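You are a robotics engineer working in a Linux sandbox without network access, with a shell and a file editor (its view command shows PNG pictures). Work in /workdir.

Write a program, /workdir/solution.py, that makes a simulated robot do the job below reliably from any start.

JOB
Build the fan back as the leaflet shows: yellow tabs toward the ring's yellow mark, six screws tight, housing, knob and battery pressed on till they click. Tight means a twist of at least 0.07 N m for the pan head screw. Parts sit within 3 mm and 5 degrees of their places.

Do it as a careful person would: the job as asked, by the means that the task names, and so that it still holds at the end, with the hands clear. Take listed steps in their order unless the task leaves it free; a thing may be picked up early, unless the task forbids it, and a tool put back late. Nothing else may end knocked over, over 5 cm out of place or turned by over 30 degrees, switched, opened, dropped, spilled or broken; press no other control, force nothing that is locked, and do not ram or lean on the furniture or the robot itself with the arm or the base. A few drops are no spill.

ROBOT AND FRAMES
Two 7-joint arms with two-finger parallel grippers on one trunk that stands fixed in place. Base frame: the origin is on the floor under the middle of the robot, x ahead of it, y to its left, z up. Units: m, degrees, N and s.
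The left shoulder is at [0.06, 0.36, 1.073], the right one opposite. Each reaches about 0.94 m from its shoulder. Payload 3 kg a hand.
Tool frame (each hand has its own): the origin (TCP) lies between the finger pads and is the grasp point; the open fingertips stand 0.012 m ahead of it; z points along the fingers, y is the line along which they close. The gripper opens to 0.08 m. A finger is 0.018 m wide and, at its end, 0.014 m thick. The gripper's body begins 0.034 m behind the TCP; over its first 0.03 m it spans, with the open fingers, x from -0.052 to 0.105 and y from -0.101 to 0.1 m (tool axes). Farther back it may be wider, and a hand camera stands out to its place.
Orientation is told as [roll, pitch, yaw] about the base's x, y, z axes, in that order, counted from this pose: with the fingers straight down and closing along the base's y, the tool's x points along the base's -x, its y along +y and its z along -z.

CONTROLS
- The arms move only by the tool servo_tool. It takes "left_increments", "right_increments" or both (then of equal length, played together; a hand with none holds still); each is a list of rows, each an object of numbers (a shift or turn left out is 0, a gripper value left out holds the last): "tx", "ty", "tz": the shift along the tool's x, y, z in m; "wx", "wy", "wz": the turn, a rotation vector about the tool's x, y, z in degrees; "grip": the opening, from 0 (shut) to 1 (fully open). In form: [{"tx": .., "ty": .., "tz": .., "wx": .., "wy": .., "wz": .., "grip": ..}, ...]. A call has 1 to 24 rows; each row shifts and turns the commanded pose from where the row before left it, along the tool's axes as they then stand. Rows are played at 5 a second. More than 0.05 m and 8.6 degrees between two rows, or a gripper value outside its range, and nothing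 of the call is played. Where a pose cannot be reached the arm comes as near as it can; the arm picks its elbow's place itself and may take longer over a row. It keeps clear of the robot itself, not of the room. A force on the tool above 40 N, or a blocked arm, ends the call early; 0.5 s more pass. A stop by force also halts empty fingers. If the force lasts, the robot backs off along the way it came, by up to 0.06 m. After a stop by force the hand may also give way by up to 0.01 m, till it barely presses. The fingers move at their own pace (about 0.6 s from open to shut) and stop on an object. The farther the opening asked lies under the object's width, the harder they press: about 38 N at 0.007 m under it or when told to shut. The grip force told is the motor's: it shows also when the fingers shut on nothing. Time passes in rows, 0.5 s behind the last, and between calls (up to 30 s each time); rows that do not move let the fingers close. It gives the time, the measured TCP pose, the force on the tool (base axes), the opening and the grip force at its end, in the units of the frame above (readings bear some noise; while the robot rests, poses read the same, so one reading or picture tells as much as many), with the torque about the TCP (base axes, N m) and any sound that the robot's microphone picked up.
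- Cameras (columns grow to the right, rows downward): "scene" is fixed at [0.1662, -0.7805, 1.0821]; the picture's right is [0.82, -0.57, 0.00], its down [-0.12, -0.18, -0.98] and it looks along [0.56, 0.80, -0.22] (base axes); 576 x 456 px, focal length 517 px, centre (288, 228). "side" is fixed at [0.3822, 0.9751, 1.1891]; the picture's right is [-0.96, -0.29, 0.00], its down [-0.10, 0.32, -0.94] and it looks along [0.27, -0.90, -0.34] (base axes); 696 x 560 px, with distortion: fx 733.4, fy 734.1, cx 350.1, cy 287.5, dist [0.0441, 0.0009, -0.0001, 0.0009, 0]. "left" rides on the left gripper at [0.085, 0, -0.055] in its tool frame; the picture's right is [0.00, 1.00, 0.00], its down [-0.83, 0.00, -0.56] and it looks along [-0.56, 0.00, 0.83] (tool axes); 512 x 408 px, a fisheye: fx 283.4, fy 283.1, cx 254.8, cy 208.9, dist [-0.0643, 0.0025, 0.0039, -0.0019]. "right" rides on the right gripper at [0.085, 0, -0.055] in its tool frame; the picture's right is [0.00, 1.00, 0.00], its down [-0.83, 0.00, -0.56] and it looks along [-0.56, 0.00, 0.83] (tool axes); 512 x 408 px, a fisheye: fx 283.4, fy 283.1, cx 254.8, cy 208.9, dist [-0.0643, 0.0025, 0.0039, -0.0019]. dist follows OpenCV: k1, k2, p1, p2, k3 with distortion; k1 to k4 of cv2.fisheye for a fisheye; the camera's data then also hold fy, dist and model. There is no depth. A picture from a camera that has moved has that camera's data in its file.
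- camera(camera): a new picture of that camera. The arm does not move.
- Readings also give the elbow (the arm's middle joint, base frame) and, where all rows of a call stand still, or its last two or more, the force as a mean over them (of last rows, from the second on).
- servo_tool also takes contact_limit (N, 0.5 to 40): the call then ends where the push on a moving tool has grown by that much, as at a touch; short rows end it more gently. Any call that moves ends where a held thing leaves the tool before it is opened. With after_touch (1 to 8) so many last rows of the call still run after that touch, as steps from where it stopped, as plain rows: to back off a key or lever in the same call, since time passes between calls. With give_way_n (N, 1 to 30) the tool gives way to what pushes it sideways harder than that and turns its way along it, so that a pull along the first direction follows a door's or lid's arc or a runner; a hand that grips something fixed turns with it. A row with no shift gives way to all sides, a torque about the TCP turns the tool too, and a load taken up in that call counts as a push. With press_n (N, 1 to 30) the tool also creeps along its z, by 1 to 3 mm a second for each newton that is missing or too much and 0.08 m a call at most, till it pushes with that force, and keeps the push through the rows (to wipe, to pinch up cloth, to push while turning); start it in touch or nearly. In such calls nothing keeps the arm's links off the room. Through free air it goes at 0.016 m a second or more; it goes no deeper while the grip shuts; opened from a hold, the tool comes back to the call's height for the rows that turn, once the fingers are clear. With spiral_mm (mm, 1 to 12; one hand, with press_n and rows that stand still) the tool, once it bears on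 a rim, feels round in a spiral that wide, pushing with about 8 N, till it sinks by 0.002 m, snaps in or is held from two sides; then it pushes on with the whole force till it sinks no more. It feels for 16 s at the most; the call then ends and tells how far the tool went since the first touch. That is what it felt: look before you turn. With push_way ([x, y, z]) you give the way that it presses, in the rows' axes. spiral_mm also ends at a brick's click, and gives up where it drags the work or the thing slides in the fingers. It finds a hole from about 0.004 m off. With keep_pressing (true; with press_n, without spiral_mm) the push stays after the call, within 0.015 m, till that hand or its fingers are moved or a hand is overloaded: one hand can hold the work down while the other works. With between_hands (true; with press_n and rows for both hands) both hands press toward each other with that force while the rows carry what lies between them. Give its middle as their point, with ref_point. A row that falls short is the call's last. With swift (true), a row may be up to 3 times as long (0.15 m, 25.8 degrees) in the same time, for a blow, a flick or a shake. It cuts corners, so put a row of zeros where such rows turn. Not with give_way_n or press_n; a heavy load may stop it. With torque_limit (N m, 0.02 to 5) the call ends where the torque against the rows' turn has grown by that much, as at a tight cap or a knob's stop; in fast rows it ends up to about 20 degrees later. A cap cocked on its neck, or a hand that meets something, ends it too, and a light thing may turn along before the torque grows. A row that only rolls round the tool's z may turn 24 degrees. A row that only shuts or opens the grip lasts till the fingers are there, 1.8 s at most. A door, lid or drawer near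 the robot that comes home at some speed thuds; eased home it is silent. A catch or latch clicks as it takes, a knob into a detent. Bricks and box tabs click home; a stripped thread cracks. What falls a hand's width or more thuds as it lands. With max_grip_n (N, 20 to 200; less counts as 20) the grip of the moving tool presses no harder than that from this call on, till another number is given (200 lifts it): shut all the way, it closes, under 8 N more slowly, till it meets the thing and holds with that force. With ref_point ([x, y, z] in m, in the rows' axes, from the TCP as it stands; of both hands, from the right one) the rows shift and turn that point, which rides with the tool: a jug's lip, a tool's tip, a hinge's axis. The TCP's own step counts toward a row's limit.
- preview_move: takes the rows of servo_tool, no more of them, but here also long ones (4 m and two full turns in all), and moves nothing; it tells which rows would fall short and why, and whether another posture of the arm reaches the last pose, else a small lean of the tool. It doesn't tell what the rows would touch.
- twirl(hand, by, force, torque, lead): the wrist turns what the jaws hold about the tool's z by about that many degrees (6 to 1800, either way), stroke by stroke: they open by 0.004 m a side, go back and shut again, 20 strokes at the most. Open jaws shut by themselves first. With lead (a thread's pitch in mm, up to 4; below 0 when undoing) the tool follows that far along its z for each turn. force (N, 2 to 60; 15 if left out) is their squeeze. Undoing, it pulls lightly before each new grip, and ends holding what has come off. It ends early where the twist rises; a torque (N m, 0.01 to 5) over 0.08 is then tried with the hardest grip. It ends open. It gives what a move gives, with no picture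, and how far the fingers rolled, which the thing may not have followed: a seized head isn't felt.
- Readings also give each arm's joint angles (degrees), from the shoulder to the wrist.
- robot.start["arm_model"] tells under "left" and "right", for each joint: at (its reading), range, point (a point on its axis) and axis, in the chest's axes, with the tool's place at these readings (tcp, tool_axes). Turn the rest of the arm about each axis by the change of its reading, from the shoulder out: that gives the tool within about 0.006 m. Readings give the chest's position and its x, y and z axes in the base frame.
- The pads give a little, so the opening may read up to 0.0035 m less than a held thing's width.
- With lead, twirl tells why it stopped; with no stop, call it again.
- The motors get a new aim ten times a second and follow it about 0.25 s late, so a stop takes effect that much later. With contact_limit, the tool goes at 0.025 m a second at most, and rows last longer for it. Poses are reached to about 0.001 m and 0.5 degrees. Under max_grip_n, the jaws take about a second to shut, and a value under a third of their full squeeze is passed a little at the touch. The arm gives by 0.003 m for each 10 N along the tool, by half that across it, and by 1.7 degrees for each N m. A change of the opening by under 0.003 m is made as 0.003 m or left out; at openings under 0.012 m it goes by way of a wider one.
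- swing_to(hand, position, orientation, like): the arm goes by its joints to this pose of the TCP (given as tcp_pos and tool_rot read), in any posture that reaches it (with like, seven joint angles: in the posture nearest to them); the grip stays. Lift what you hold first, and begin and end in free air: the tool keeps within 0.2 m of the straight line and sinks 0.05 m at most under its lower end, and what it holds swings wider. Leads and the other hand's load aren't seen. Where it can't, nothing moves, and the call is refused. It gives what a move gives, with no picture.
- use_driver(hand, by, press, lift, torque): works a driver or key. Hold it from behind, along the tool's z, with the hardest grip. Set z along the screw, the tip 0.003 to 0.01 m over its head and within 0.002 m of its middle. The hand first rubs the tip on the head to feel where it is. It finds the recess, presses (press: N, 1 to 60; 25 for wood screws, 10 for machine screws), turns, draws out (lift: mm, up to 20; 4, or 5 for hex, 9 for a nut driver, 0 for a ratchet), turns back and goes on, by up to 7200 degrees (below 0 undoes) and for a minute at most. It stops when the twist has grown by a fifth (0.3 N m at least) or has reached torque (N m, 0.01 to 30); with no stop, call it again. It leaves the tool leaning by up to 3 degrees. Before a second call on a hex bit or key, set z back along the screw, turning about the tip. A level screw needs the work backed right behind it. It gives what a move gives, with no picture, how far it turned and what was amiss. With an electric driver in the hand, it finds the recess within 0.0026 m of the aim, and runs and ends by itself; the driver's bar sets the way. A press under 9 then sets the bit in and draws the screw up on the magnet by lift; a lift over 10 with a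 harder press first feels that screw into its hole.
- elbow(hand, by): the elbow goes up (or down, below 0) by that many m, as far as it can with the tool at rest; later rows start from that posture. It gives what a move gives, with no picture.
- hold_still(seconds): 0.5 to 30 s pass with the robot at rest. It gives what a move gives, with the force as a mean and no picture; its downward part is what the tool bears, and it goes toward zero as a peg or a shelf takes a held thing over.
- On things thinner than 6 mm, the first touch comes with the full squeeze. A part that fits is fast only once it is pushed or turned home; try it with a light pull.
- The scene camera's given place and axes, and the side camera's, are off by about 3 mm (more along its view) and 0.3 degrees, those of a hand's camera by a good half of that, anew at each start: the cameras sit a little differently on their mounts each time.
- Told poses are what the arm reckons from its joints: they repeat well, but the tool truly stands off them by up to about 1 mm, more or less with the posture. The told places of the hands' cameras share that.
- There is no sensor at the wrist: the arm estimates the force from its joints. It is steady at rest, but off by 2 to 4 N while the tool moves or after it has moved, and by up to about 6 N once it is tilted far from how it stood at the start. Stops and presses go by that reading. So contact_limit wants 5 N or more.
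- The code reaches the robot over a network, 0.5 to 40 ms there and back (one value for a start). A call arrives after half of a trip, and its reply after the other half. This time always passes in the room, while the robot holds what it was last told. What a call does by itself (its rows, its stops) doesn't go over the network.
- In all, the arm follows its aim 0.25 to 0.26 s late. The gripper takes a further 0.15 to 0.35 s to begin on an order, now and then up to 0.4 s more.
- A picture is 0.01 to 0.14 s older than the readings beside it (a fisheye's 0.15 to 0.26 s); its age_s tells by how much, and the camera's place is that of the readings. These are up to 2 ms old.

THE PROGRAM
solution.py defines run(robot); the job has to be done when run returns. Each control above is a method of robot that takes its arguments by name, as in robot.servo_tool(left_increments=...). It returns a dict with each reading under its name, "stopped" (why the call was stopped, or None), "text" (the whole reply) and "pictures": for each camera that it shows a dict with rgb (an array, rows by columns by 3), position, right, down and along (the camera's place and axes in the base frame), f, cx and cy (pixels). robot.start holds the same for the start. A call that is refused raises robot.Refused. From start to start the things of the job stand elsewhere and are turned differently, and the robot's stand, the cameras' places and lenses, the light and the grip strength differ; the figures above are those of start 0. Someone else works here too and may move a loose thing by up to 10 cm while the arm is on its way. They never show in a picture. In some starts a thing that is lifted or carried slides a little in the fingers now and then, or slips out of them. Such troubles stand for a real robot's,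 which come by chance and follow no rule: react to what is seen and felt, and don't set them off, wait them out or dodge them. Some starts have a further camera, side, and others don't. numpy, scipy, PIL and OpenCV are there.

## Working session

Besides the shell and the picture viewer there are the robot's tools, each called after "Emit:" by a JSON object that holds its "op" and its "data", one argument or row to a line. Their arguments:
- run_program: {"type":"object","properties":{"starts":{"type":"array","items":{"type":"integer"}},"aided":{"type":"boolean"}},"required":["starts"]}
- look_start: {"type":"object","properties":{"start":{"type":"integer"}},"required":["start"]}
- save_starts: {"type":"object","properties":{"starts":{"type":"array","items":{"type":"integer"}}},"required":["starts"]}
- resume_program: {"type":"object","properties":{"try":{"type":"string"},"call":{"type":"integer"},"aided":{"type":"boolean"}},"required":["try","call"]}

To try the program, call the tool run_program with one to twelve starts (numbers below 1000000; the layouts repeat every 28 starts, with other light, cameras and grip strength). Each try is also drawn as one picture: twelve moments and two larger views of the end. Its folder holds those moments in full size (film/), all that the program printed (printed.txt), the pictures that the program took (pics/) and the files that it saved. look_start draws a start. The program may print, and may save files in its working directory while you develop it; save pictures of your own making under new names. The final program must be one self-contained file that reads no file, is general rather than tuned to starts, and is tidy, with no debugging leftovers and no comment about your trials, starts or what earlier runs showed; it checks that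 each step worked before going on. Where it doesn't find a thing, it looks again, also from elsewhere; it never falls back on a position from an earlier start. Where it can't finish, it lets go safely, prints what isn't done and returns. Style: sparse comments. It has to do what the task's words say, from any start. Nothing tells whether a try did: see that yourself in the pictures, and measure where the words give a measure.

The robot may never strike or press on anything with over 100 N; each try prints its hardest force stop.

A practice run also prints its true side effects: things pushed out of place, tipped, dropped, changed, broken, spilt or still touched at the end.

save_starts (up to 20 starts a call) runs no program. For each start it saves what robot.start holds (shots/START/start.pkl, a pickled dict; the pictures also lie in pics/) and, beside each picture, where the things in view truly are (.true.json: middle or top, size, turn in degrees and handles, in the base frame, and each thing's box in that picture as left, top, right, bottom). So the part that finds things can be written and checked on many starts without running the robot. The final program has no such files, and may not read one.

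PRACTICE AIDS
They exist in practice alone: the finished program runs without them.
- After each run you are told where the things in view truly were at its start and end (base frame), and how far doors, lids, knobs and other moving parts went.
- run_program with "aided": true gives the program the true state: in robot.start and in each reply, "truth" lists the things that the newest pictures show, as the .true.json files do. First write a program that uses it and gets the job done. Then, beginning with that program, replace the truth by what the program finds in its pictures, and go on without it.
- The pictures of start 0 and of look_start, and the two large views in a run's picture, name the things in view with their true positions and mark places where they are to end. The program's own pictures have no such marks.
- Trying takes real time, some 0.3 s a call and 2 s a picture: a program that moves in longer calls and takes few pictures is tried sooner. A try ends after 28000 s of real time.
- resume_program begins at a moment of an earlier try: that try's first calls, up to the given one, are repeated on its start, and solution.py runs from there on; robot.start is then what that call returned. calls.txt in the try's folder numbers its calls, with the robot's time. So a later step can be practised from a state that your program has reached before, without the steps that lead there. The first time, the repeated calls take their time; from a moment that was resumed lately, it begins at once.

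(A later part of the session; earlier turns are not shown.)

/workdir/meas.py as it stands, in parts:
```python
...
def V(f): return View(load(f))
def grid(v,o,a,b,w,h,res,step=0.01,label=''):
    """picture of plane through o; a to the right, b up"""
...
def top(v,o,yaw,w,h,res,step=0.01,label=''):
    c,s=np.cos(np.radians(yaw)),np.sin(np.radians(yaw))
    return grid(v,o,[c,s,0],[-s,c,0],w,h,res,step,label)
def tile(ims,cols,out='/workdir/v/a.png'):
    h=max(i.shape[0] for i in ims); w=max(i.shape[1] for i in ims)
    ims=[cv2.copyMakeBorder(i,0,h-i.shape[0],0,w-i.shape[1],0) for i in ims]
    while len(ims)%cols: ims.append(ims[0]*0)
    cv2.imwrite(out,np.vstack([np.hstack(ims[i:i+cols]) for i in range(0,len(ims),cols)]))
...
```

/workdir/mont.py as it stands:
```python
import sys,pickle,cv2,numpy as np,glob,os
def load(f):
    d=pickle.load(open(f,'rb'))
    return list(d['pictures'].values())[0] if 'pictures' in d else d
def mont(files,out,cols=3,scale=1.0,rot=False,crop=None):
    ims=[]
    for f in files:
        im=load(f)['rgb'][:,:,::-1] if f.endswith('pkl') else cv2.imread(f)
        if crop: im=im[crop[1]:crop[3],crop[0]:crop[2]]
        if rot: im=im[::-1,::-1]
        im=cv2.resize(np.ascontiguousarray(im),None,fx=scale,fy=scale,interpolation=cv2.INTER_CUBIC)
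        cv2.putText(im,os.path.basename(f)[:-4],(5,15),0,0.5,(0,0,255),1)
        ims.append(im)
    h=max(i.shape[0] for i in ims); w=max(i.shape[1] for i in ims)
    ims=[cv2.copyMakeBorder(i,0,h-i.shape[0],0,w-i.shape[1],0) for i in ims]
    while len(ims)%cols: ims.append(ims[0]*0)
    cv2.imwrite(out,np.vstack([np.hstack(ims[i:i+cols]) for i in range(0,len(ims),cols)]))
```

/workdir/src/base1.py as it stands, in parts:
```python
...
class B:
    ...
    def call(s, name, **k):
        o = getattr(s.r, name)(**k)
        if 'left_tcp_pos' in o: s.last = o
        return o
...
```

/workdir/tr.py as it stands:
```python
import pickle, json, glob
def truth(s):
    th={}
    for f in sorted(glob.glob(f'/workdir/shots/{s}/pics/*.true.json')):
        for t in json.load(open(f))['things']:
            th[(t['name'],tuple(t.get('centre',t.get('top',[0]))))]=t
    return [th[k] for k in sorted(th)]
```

Emit:
{"op": "resume_program", "data": {
  "try": "017_start17",
  "call": 137,
  "aided": true
}}

```text
start 17: the program ran to its end; ended at 253 s after 45 calls; force stops 0; side effects: none; picture: runs/018_start17/film.png
truly, at the start (base frame, m): domed wire guard middle [0.524, 0.42, 0.787], turned 9.0 degrees; short carry handle middle [0.63, -0.156, 0.773], turned -131.0 degrees; pan head screw middle [0.601, -0.239, 0.754], turned 30.0 degrees; pan head screw middle [0.488, -0.253, 0.754], turned -35.0 degrees; pan head screw middle [0.461, -0.345, 0.754], turned -91.0 degrees; pan head screw middle [0.74, -0.038, 0.753], turned 5.0 degrees; pan head screw middle [0.728, -0.139, 0.754], turned -19.0 degrees; pan head screw middle [0.398, -0.286, 0.753], turned -108.0 degrees; control housing middle [0.566, -0.35, 0.766], turned -106.0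 degrees; ribbed speed knob middle [0.373, -0.328, 0.758], turned 162.0 degrees; small battery middle [0.439, -0.162, 0.772], turned 81.0 degrees; electric cross screwdriver middle [0.679, -0.283, 0.909], turned -90.0 degrees; cross screwdriver middle [0.68, -0.366, 0.851], turned -90.0 degrees; way bar (green end pushed in: it drives in; red: o middle [0.674, -0.283, 0.858], slid to 0.005 (shut -0.005, open 0.005); rim ring middle [0.555, 0.05, 0.778], turned -90.0 degrees; electric cross screwdriver shaft middle [0.68, -0.283, 0.805], turned to -0.0 degrees (shut 0.0, open 360.0)
truly, at the end (base frame, m): domed wire guard middle [0.554, 0.051, 0.822], turned 65.0 degrees; short carry handle middle [0.63, -0.156, 0.773], turned -131.0 degrees; pan head screw middle [0.601, -0.239, 0.754], turned 30.0 degrees; pan head screw middle [0.488, -0.253, 0.754], turned -35.0 degrees; pan head screw middle [0.461, -0.345, 0.754], turned -91.0 degrees; pan head screw middle [0.74, -0.038, 0.753], turned 5.0 degrees; pan head screw middle [0.728, -0.139, 0.754], turned -19.0 degrees; pan head screw middle [0.675, 0.096, 0.788], turned 53.0 degrees; control housing middle [0.566, -0.35, 0.766], turned -106.0 degrees; ribbed speed knob middle [0.373, -0.328, 0.758], turned 162.0 degrees; small battery middle [0.439, -0.162, 0.772], turned 81.0 degrees; rim ring middle [0.553, 0.051, 0.778], turned 65.0 degrees; electric cross screwdriver middle [0.677, -0.286, 0.909], turned -107.0 degrees; cross screwdriver middle [0.68, -0.366, 0.851], turned -90.0 degrees; way bar (green end pushed in: it drives in; red: o middle [0.673, -0.283, 0.858], slid to 0.005 (shut -0.005, open 0.005); electric cross screwdriver shaft middle [0.68, -0.283, 0.805], turned to -2705.8 degrees (shut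 0.0, open 360.0)
truly, parts that move: way bar (green end pushed in: it drives in; red: o slides from -5 (shut) to 5 (open) mm: 5 at the start, 5 to 5 on the way, 5 at the end; electric cross screwdriver shaft turns from 0 (shut) to 360 (open) degrees: -0 at the start, -2705.8 to -0 on the way, -2705.8 at the end
[('d wire guard', [0.555, 0.052, 0.858], 65.0, 0, None, None)]
   TRUE [('rim ring', [0.555, 0.052, 0.814], 65.0, 0, None, None)]
[163.6, -30.6, -130.1, 118.5, -32.3, 45.5, 118.7]
 l at [555.3, 53.1, 882.8] err [0.3, 3.1, 36.5] [0.3, 1.0, 65.1] F [0.8, -0.8, -6.4] T [0.01, 0.11, 0.07] w 35.8 t 232.3 left hand out of reach, approached as far as the arm can: row 5 (row 5: joint 1, 7 at its end (1 is at the shoulder); short by 0.004 m and 1.0 degrees)
   TRUE [('d wire guard', [0.555, 0.053, 0.848], 65.0, 1, None, None)]
   TRUE [('rim ring', [0.555, 0.052, 0.804], 65.0, 1, None, None)]
   TRUE [('d wire guard', [0.554, 0.051, 0.822], 65.0, 0, None, None)]
   TRUE [('rim ring', [0.553, 0.051, 0.778], 65.0, 0, None, None)]
 l at [555.0, 53.6, 935.6] err [0.0, 4.6, 20.6] [0.4, 1.1, 71.5] F [1.2, -0.9, 0.2] T [0.19, 0.2, -0.06] w 55.8 t 235.8 left hand out of reach, approached as far as the arm can: row 2 (row 2: joint 1, 7 at its end (1 is at the shoulder); short by 0.008 m and 6.0 degrees)
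   TRUE [('d wire guard', [0.554, 0.051, 0.822], 65.0, 0, None, None)]
   TRUE [('rim ring', [0.553, 0.051, 0.778], 65.0, 0, None, None)]
 l at [554.7, 55.3, 924.8] err [0.7, 4.3, 79.8] [0.4, 1.1, 71.5] F [0.6, -1.6, 1.7] T [0.17, 0.1, 0.12] w 55.8 t 237.1 left hand out of reach, approached as far as the arm can: row 4 (row 4: joint 1, 7 at its end (1 is at the shoulder); short by 0.005 m and 1.0 degrees)
 l at [555.0, 55.1, 926.0] err [0.3, -0.2, 0.2] [0.0, 1.3, 71.5] F [0.4, -1.4, 1.9] T [0.07, 0.09, 0.02] w 0.0 t 239.2 
 l at [554.5, 55.3, 960.7] err [-0.2, 0.0, -0.1] [0.0, 1.3, 71.5] F [0.7, -1.3, -0.6] T [0.22, 0.12, -0.14] w 0.0 t 240.9 
   TRUE [('d wire guard', [0.554, 0.051, 0.822], 65.0, 0, None, None)]
   TRUE [('rim ring', [0.553, 0.051, 0.778], 65.0, 0, None, None)]
 l at [554.9, 50.4, 961.0] err [-0.1, 0.4, 0.2] [-0.2, -0.6, -90.0] F [1.2, -1.2, 1.0] T [0.14, 0.19, 0.05] w 0.0 t 246.1 
   TRUE [('d wire guard', [0.554, 0.051, 0.822], 65.0, 0, None, None)]
   TRUE [('rim ring', [0.553, 0.051, 0.778], 65.0, 0, None, None)]
[142.5, -49.0, -99.5, 114.4, -53.3, 66.9, -24.2]
 l at [555.2, 50.4, 915.6] err [0.2, 0.4, -0.2] [-0.1, -0.6, -89.9] F [0.9, -0.8, 0.8] T [0.12, 0.23, 0.12] w 0.0 t 249.8 
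   TRUE [('d wire guard', [0.554, 0.051, 0.822], 65.0, 0, None, None)]
   TRUE [('rim ring', [0.553, 0.051, 0.778], 65.0, 0, None, None)]
   TRUE [('d wire guard', [0.554, 0.051, 0.822], 65.0, 0, None, None)]
   TRUE [('rim ring', [0.553, 0.051, 0.778], 65.0, 0, None, None)]
```

```bash
cd /workdir; grep -v "^ r at" runs/018_start17/printed.txt | cut -c1-200 | head -32
```

```text
 t 190.4 tcp [-1.5, 0.3, 194.5] F [0.7, 1.8, -2.0] bit [-2.0, 0.0, 5.0] [0.01, 0.01] -922.9 screw [1.0, 0.0, -9.0] 99.0 0 
 touch t 192.6 tcp [-1.1, 0.3, 189.8] F [2.3, 0.0, -2.3] bit [-2.0, -1.0, 1.0] [0.01, 0.01] -922.9 screw [1.0, 0.0, -9.0] 99.0 0 stopped in row 8 (right hand): TOUCH
 press t 194.7 tcp [-2.1, 1.5, 187.5] F [2.1, 3.4, 7.3] bit [-2.0, 1.0, -1.0] [0.01, 0.01] -1663.8 screw [1.0, 0.0, -10.0] 80.0 1 
[0.29, -0.1, -0.07]
 press t 196.8 tcp [-0.9, 0.6, 184.1] F [1.5, -0.8, 12.5] bit [1.0, 0.0, -5.0] [0.0, 0.01] -2402.2 screw [1.0, 0.0, -11.0] 153.0 0 
[-0.57, 0.07, 0.18]
 press t 198.9 tcp [-1.2, 1.0, 184.0] F [0.4, -0.2, 11.8] bit [1.0, 0.0, -5.0] [0.0, 0.01] -2666.0 screw [1.0, 0.0, -11.0] -109.0 0 heard: click
[-0.52, 0.05, 0.56]
 untw t 199.7 tcp [-1.7, 0.9, 184.1] F [3.0, 2.6, 7.9] bit [1.0, 0.0, -5.0] [-0.01, 0.01] -2666.0 screw [1.0, 0.0, -11.0] -108.0 0 
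[-0.03, -0.54, 0.35]
 untw t 200.4 tcp [-1.6, 1.1, 184.1] F [3.3, 1.8, 8.6] bit [1.0, 0.0, -5.0] [-0.01, 0.01] -2666.0 screw [1.0, 0.0, -11.0] -108.0 0 
[0.0, -0.46, 0.24]
 untw t 201.1 tcp [-1.0, 0.6, 184.0] F [0.7, 0.0, 13.6] bit [1.0, 0.0, -5.0] [0.0, 0.01] -2666.0 screw [1.0, 0.0, -11.0] -107.0 0 
[-0.53, 0.1, 0.08]
 untw t 201.8 tcp [-1.7, 1.1, 184.0] F [3.9, 2.3, 8.7] bit [1.0, 0.0, -5.0] [-0.01, 0.01] -2666.0 screw [1.0, 0.0, -11.0] -106.0 0 
[0.29, -0.47, 0.12]
 untw t 202.6 tcp [-1.4, 0.0, 184.0] F [0.5, -1.3, 13.5] bit [1.0, 0.0, -5.0] [0.0, 0.0] -2666.0 screw [1.0, 0.0, -11.0] -106.0 0 
[-0.52, 0.15, 0.05]
 up t 204.1 tcp [-1.9, 0.3, 191.8] F [1.4, 2.2, -4.2] bit [-1.0, 1.0, 3.0] [0.0, 0.0] -2666.0 screw [0.0, 0.0, -11.0] -105.0 0 
[-0.09, -0.08, -0.04]
 t 208.6 tcp [-4.9, -2.7, 188.9] F [2.5, 2.5, 0.9] bit [-4.0, -3.0, 0.0] [0.01, 0.0] -2666.0 screw [-79.0, 44.0, -66.0] 30.0 79 
 t 209.6 tcp [-4.9, -3.5, 188.5] F [1.6, 3.0, -2.0] bit [-3.0, -3.0, -1.0] [0.0, 0.0] -2705.8 screw [-79.0, 44.0, -66.0] 30.0 79 stopped in row 2 (right hand): TOUCH
 l at [553.8, 50.0, 914.6] err [-0.2, 1.0, -0.4] [0.0, 0.1, -90.0] F [0.9, -2.2, 0.8] T [0.15, 0.12, -0.09] w 55.8 t 216.6 
   TRUE [('d wire guard', [0.555, 0.049, 0.822], -90.0, 0, None, None)]
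   TRUE [('rim ring', [0.555, 0.05, 0.778], -90.0, 0, None, None)]
 l at [555.4, 49.9, 855.3] err [0.4, 0.9, 10.3] [0.0, 0.1, -90.0] F [0.9, -1.0, 0.7] T [0.15, 0.17, 0.07] w 55.8 t 220.7 stopped in row 18 (left hand): TOUCH
 l at [555.6, 49.9, 856.2] err [0.2, 0.0, -0.1] [0.0, 0.1, -90.0] F [0.8, -1.2, 0.9] T [0.09, 0.16, 0.01] w 35.8 t 223.1 
 l at [555.6, 49.9, 890.9] err [0.2, 0.0, -0.4] [0.0, 0.1, -90.0] F [0.5, -1.4, -6.2] T [0.18, 0.05, -0.06] w 35.8 t 224.8 
   TRUE [('d wire guard', [0.556, 0.049, 0.857], -90.0, 0, None, None)]
   TRUE [('rim ring', [0.556, 0.05, 0.813], -90.0, 0, None, None)]
 l at [555.4, 52.1, 892.0] err [0.4, 2.1, 0.7] [0.1, 0.6, 65.5] F [1.3, -1.0, -7.0] T [0.09, 0.16, 0.01] w 35.8 t 230.8 
   TRUE [('d wire guard', [0.555, 0.052, 0.858], 65.0, 0, None, None)]
```

```bash
cd /workdir
python3 -c "
import pickle,numpy as np
d=pickle.load(open('shots/0/start.pkl','rb'))
print(d.keys())
import pprint; pprint.pprint(d['arm_model'],width=200)
print(d['pictures']['left'].keys())
for s in range(0,28,3):
    d=pickle.load(open(f'shots/{s}/start.pkl','rb')); print(s,d['left_tcp_pos'],d['right_tcp_pos'],d['chest position'] if 'chest position' in d else '',d['right_joint angles'])
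"
python3 -c "
import pickle,numpy as np,cv2
ims=[]
for s in range(28):
  d=pickle.load(open(f'shots/{s}/start.pkl','rb'))
  for h in ('left','right'): ims.append(d['pictures'][h]['rgb'].astype(float))
m=np.mean(ims,0)
out=np.vstack([i[255:408,60:450] for i in (m,ims[0],ims[13])]).astype(np.uint8)
cv2.imwrite('v/a.png',cv2.resize(out[:,:,::-1],None,fx=3,fy=3,interpolation=cv2.INTER_CUBIC))"
```

```text
dict_keys(['stopped', 'text', 'clock', 'left_tcp_pos', 'left_tool_rot', 'left_contact_force', 'left_wrist_torque', 'left_width', 'left_gripper_force', 'left_joint angles', 'left_elbow', 'right_tcp_pos', 'right_tool_rot', 'right_contact_force', 'right_wrist_torque', 'right_width', 'right_gripper_force', 'right_joint angles', 'right_elbow', 'chest position', 'chest axes', 'pictures', 'arm_model'])
{'left': {'at': [18.15, 0.71, 4.14, 119.01, 0.04, 60.35, 22.56],
          'axis': [[0.0, 0.0, -1.0], [0.3114, 0.9503, 0.0], [-0.0118, 0.0039, -0.9999], [0.3792, 0.9253, -0.0009], [-0.8034, 0.3297, 0.4958], [0.3789, 0.9254, -0.0015], [0.0017, 0.0009, 1.0]],
          'point': [[0.06, 0.36, 0.0], [0.06, 0.36, 0.0], [0.0637, 0.3588, 0.316], [0.1401, 0.3275, 0.315], [0.4864, 0.1854, 0.1962], [0.4864, 0.1854, 0.1962], [0.5677, 0.152, 0.0891]],
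          'range': [[-164.0, 164.0], [-99.0, 99.0], [-164.0, 164.0], [6.0, 174.0], [-164.0, 164.0], [-33.0, 179.0], [-209.0, 119.0]],
          'slides': [False, False, False, False, False, False, False],
          'tcp': [0.5675, 0.1519, -0.0109],
          'tool_axes': [[-1.0, -0.0051, 0.0017], [-0.0051, 1.0, -0.0009], [-0.0017, -0.0009, -1.0]]},
 'right': {'at': [8.1, -22.83, 7.24, 140.19, 3.14, 62.58, 13.3],
           'axis': [[0.0, 0.0, 1.0], [-0.1409, 0.99, 0.0], [-0.3841, -0.0547, 0.9217], [-0.2548, 0.9658, -0.0489], [0.8633, 0.2044, -0.4615], [-0.2305, 0.9731, -0.0003], [-0.001, -0.0006, -1.0]],
           'point': [[0.06, -0.36, 0.0], [0.06, -0.36, 0.0], [-0.0614, -0.3773, 0.2912], [0.0118, -0.3564, 0.323], [0.3793, -0.2647, 0.2189], [0.3793, -0.2647, 0.2189], [0.4648, -0.2445, 0.1118]],
           'range': [[-164.0, 164.0], [-99.0, 99.0], [-164.0, 164.0], [6.0, 174.0], [-164.0, 164.0], [-33.0, 179.0], [-209.0, 119.0]],
           'slides': [False, False, False, False, False, False, False],
           'tcp': [0.4647, -0.2445, 0.0118],
           'tool_axes': [[-1.0, -0.0006, 0.001], [-0.0006, 1.0, -0.0006], [-0.001, -0.0006, -1.0]]}}
dict_keys(['position', 'right', 'down', 'along', 'f', 'cx', 'cy', 'fy', 'dist', 'model', 'age_s', 'rgb'])
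0 [0.5676, 0.1518, 1.062] [0.4646, -0.2445, 1.0849] [-0.0001, 0.0001, 1.0731] [8.1, -22.8, 7.2, 140.2, 3.1, 62.6, 13.3]
3 [0.5544, 0.1486, 1.0453] [0.4783, -0.2818, 1.0531] [-0.0001, -0.0002, 1.073] [5.6, -20.1, 4.8, 142.8, 2.0, 57.1, 9.1]
6 [0.5938, 0.1222, 1.0295] [0.5542, -0.27, 1.05] [0.0002, -0.0001, 1.0729] [5.7, -6.4, 4.5, 129.2, 0.6, 57.1, 9.9]
9 [0.5946, 0.1142, 1.0674] [0.5334, -0.302, 1.099] [0.0, 0.0001, 1.0728] [2.0, -13.4, 4.7, 129.2, 1.2, 64.1, 6.1]
12 [0.5976, 0.1586, 1.0924] [0.4773, -0.2713, 1.0618] [0.0, 0.0001, 1.073] [5.9, -20.3, 5.8, 141.4, 2.4, 59.0, 10.3]
15 [0.6168, 0.2613, 1.0973] [0.4887, -0.2352, 1.0526] [-0.0, -0.0, 1.0731] [6.7, -16.3, 9.2, 139.1, 3.0, 57.1, 13.8]
18 [0.6722, 0.1523, 1.1066] [0.5546, -0.3646, 1.1] [-0.0001, 0.0001, 1.0729] [-0.7, -10.3, 0.2, 125.9, 0.0, 64.3, -0.5]
21 [0.6345, 0.1583, 1.1147] [0.5265, -0.3338, 1.0116] [0.0, 0.0002, 1.073] [-0.2, -9.4, 3.3, 138.7, 0.7, 50.6, 2.7]
24 [0.5915, 0.0306, 1.078] [0.407, -0.4627, 1.097] [0.0, -0.0001, 1.0732] [-15.5, -34.7, -0.9, 147.9, -0.4, 66.7, -16.0]
27 [0.5501, 0.1934, 1.11] [0.4268, -0.3194, 1.0968] [-0.0, 0.0001, 1.0732] [0.9, -33.2, 4.8, 146.8, 2.9, 66.3, 4.1]
```

View /workdir/v/a.png

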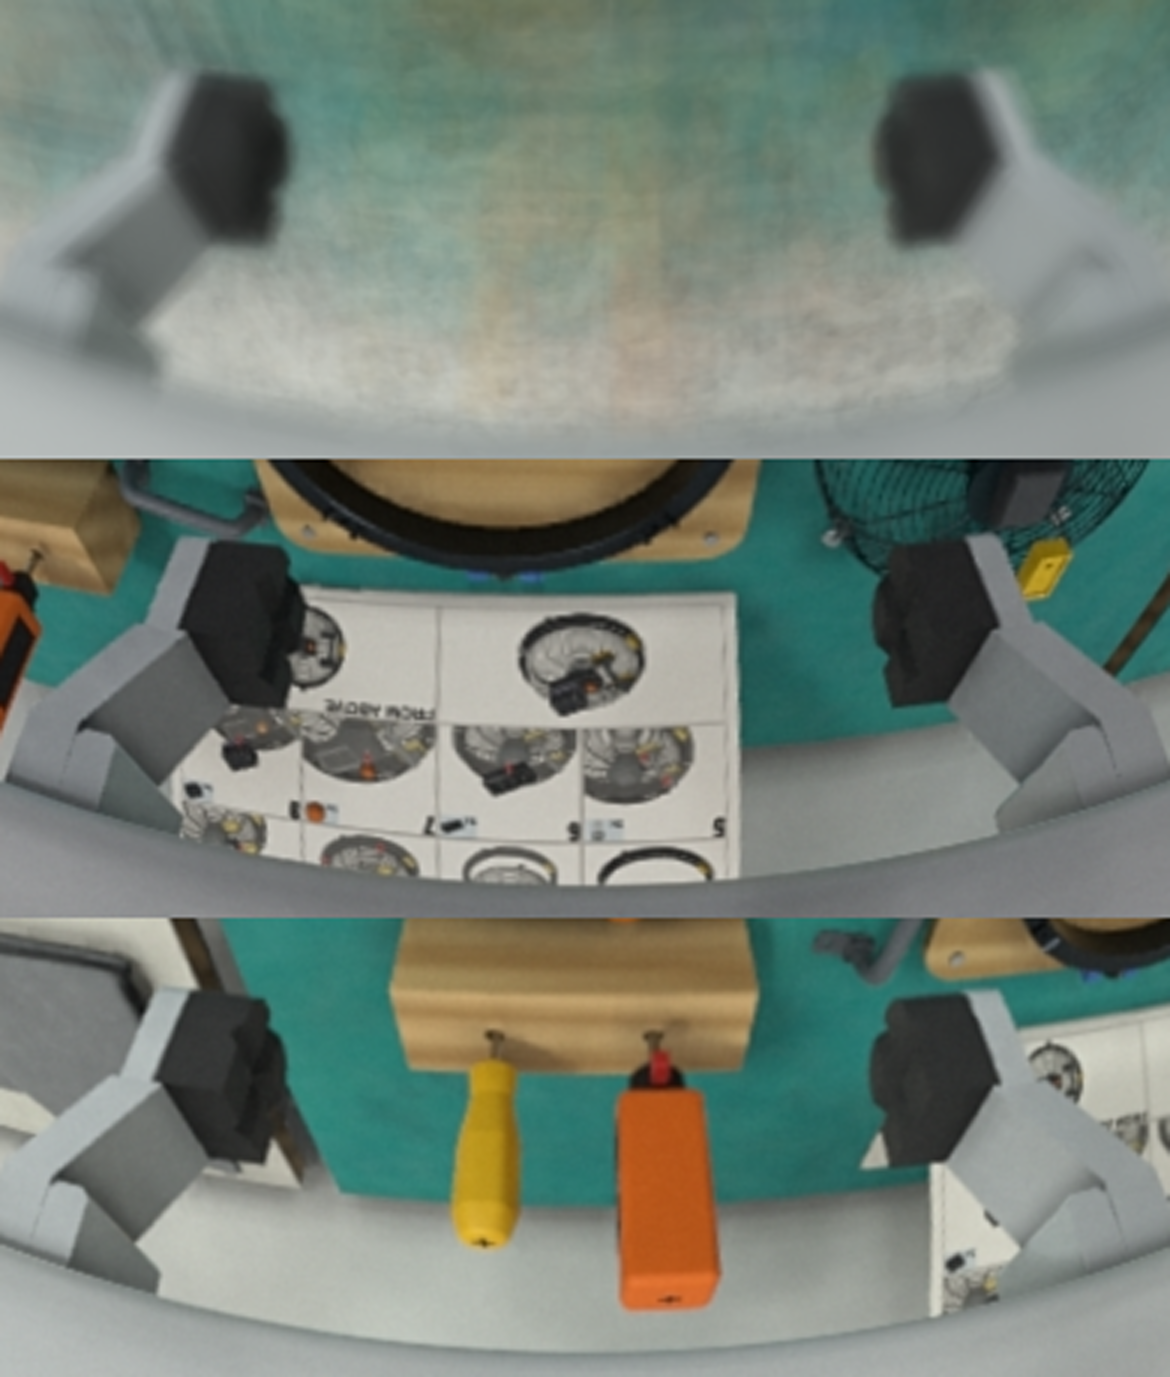

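```bash
cd /workdir; python3 -c "
from meas import *
import tr
T={t['name']:t for t in tr.truth(2)}
h=T['short carry handle']; print(h); print(T['small battery'],T['ribbed speed knob'])
d='runs/003_start2/'
ims=[top(V(d+'handle0.pkl'),[*h['centre'][:2],.753],h['yaw']+90,.14,.08,.0002,label='handle z3')]
v=V('runs/012_start17/handle_pre.pkl'); ims+=[top(v,[.63,-.156,.753],-131+90,.14,.08,.0002,label='handle z3')]
for n in ('handle0','handle1'):
    o=pickle.load(open('runs/012_start17/%s.pkl'%n,'rb')); t=[t for t in o['truth'] if 'handle' in t['name']][0]; print(t)
    a=np.radians(t['yaw']+(90 if n=='handle0' else 0)); ims+=[grid(V('runs/012_start17/%s.pkl'%n),np.array(t['centre'])+(np.array([np.cos(np.radians(t['yaw'])),np.sin(np.radians(t['yaw'])),0])*-.011 if n=='handle0' else 0),[np.cos(a),np.sin(a),0],[0,0,1],.14,.08,.0002,label=n)]
ims+=[top(V('runs/010_start17/above.pkl'),[.464,-.042,.7915],-135,.07,.04,.0001,.005,label='tab')]
ims+=[top(V('runs/014_start17/g0.pkl'),[.556,.049+.08,.859],0,.14,.08,.0002,label='yellow')]
ims+=[top(V('runs/012_start17/battery_pre.pkl'),[.439,-.162,.794],81,.14,.08,.0002,label='bat')]
ims+=[top(V('runs/012_start17/knob_pre.pkl'),[.373,-.328,.767],0,.07,.04,.0001,.005,label='knob')]
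tile(ims,2)"
```

```text
{'name': 'short carry handle', 'centre': [0.706, -0.098, 0.773], 'size': [0.04, 0.112, 0.046], 'yaw': -94.0, 'tilt': 0, 'foot_top_z': [0.75, 0.796], 'box': [332, 260, 381, 283]}
{'name': 'small battery', 'centre': [0.456, -0.263, 0.772], 'size': [0.065, 0.051, 0.044], 'yaw': -66.0, 'tilt': 0, 'foot_top_z': [0.75, 0.794], 'box': [517, 260, 549, 295]} {'name': 'ribbed speed knob', 'centre': [0.487, -0.099, 0.758], 'size': [0.024, 0.023, 0.017], 'yaw': -105.0, 'tilt': 0, 'foot_top_z': [0.75, 0.767], 'box': [464, 300, 479, 314]}
{'name': 'short carry handle', 'centre': [0.5, -0.111, 0.912], 'size': [0.04, 0.112, 0.046], 'yaw': -90.0, 'tilt': 0, 'foot_top_z': [0.889, 0.935]}
{'name': 'short carry handle', 'centre': [0.511, -0.1, 0.912], 'size': [0.04, 0.112, 0.046], 'yaw': 0.0, 'tilt': 0, 'foot_top_z': [0.889, 0.935]}
```

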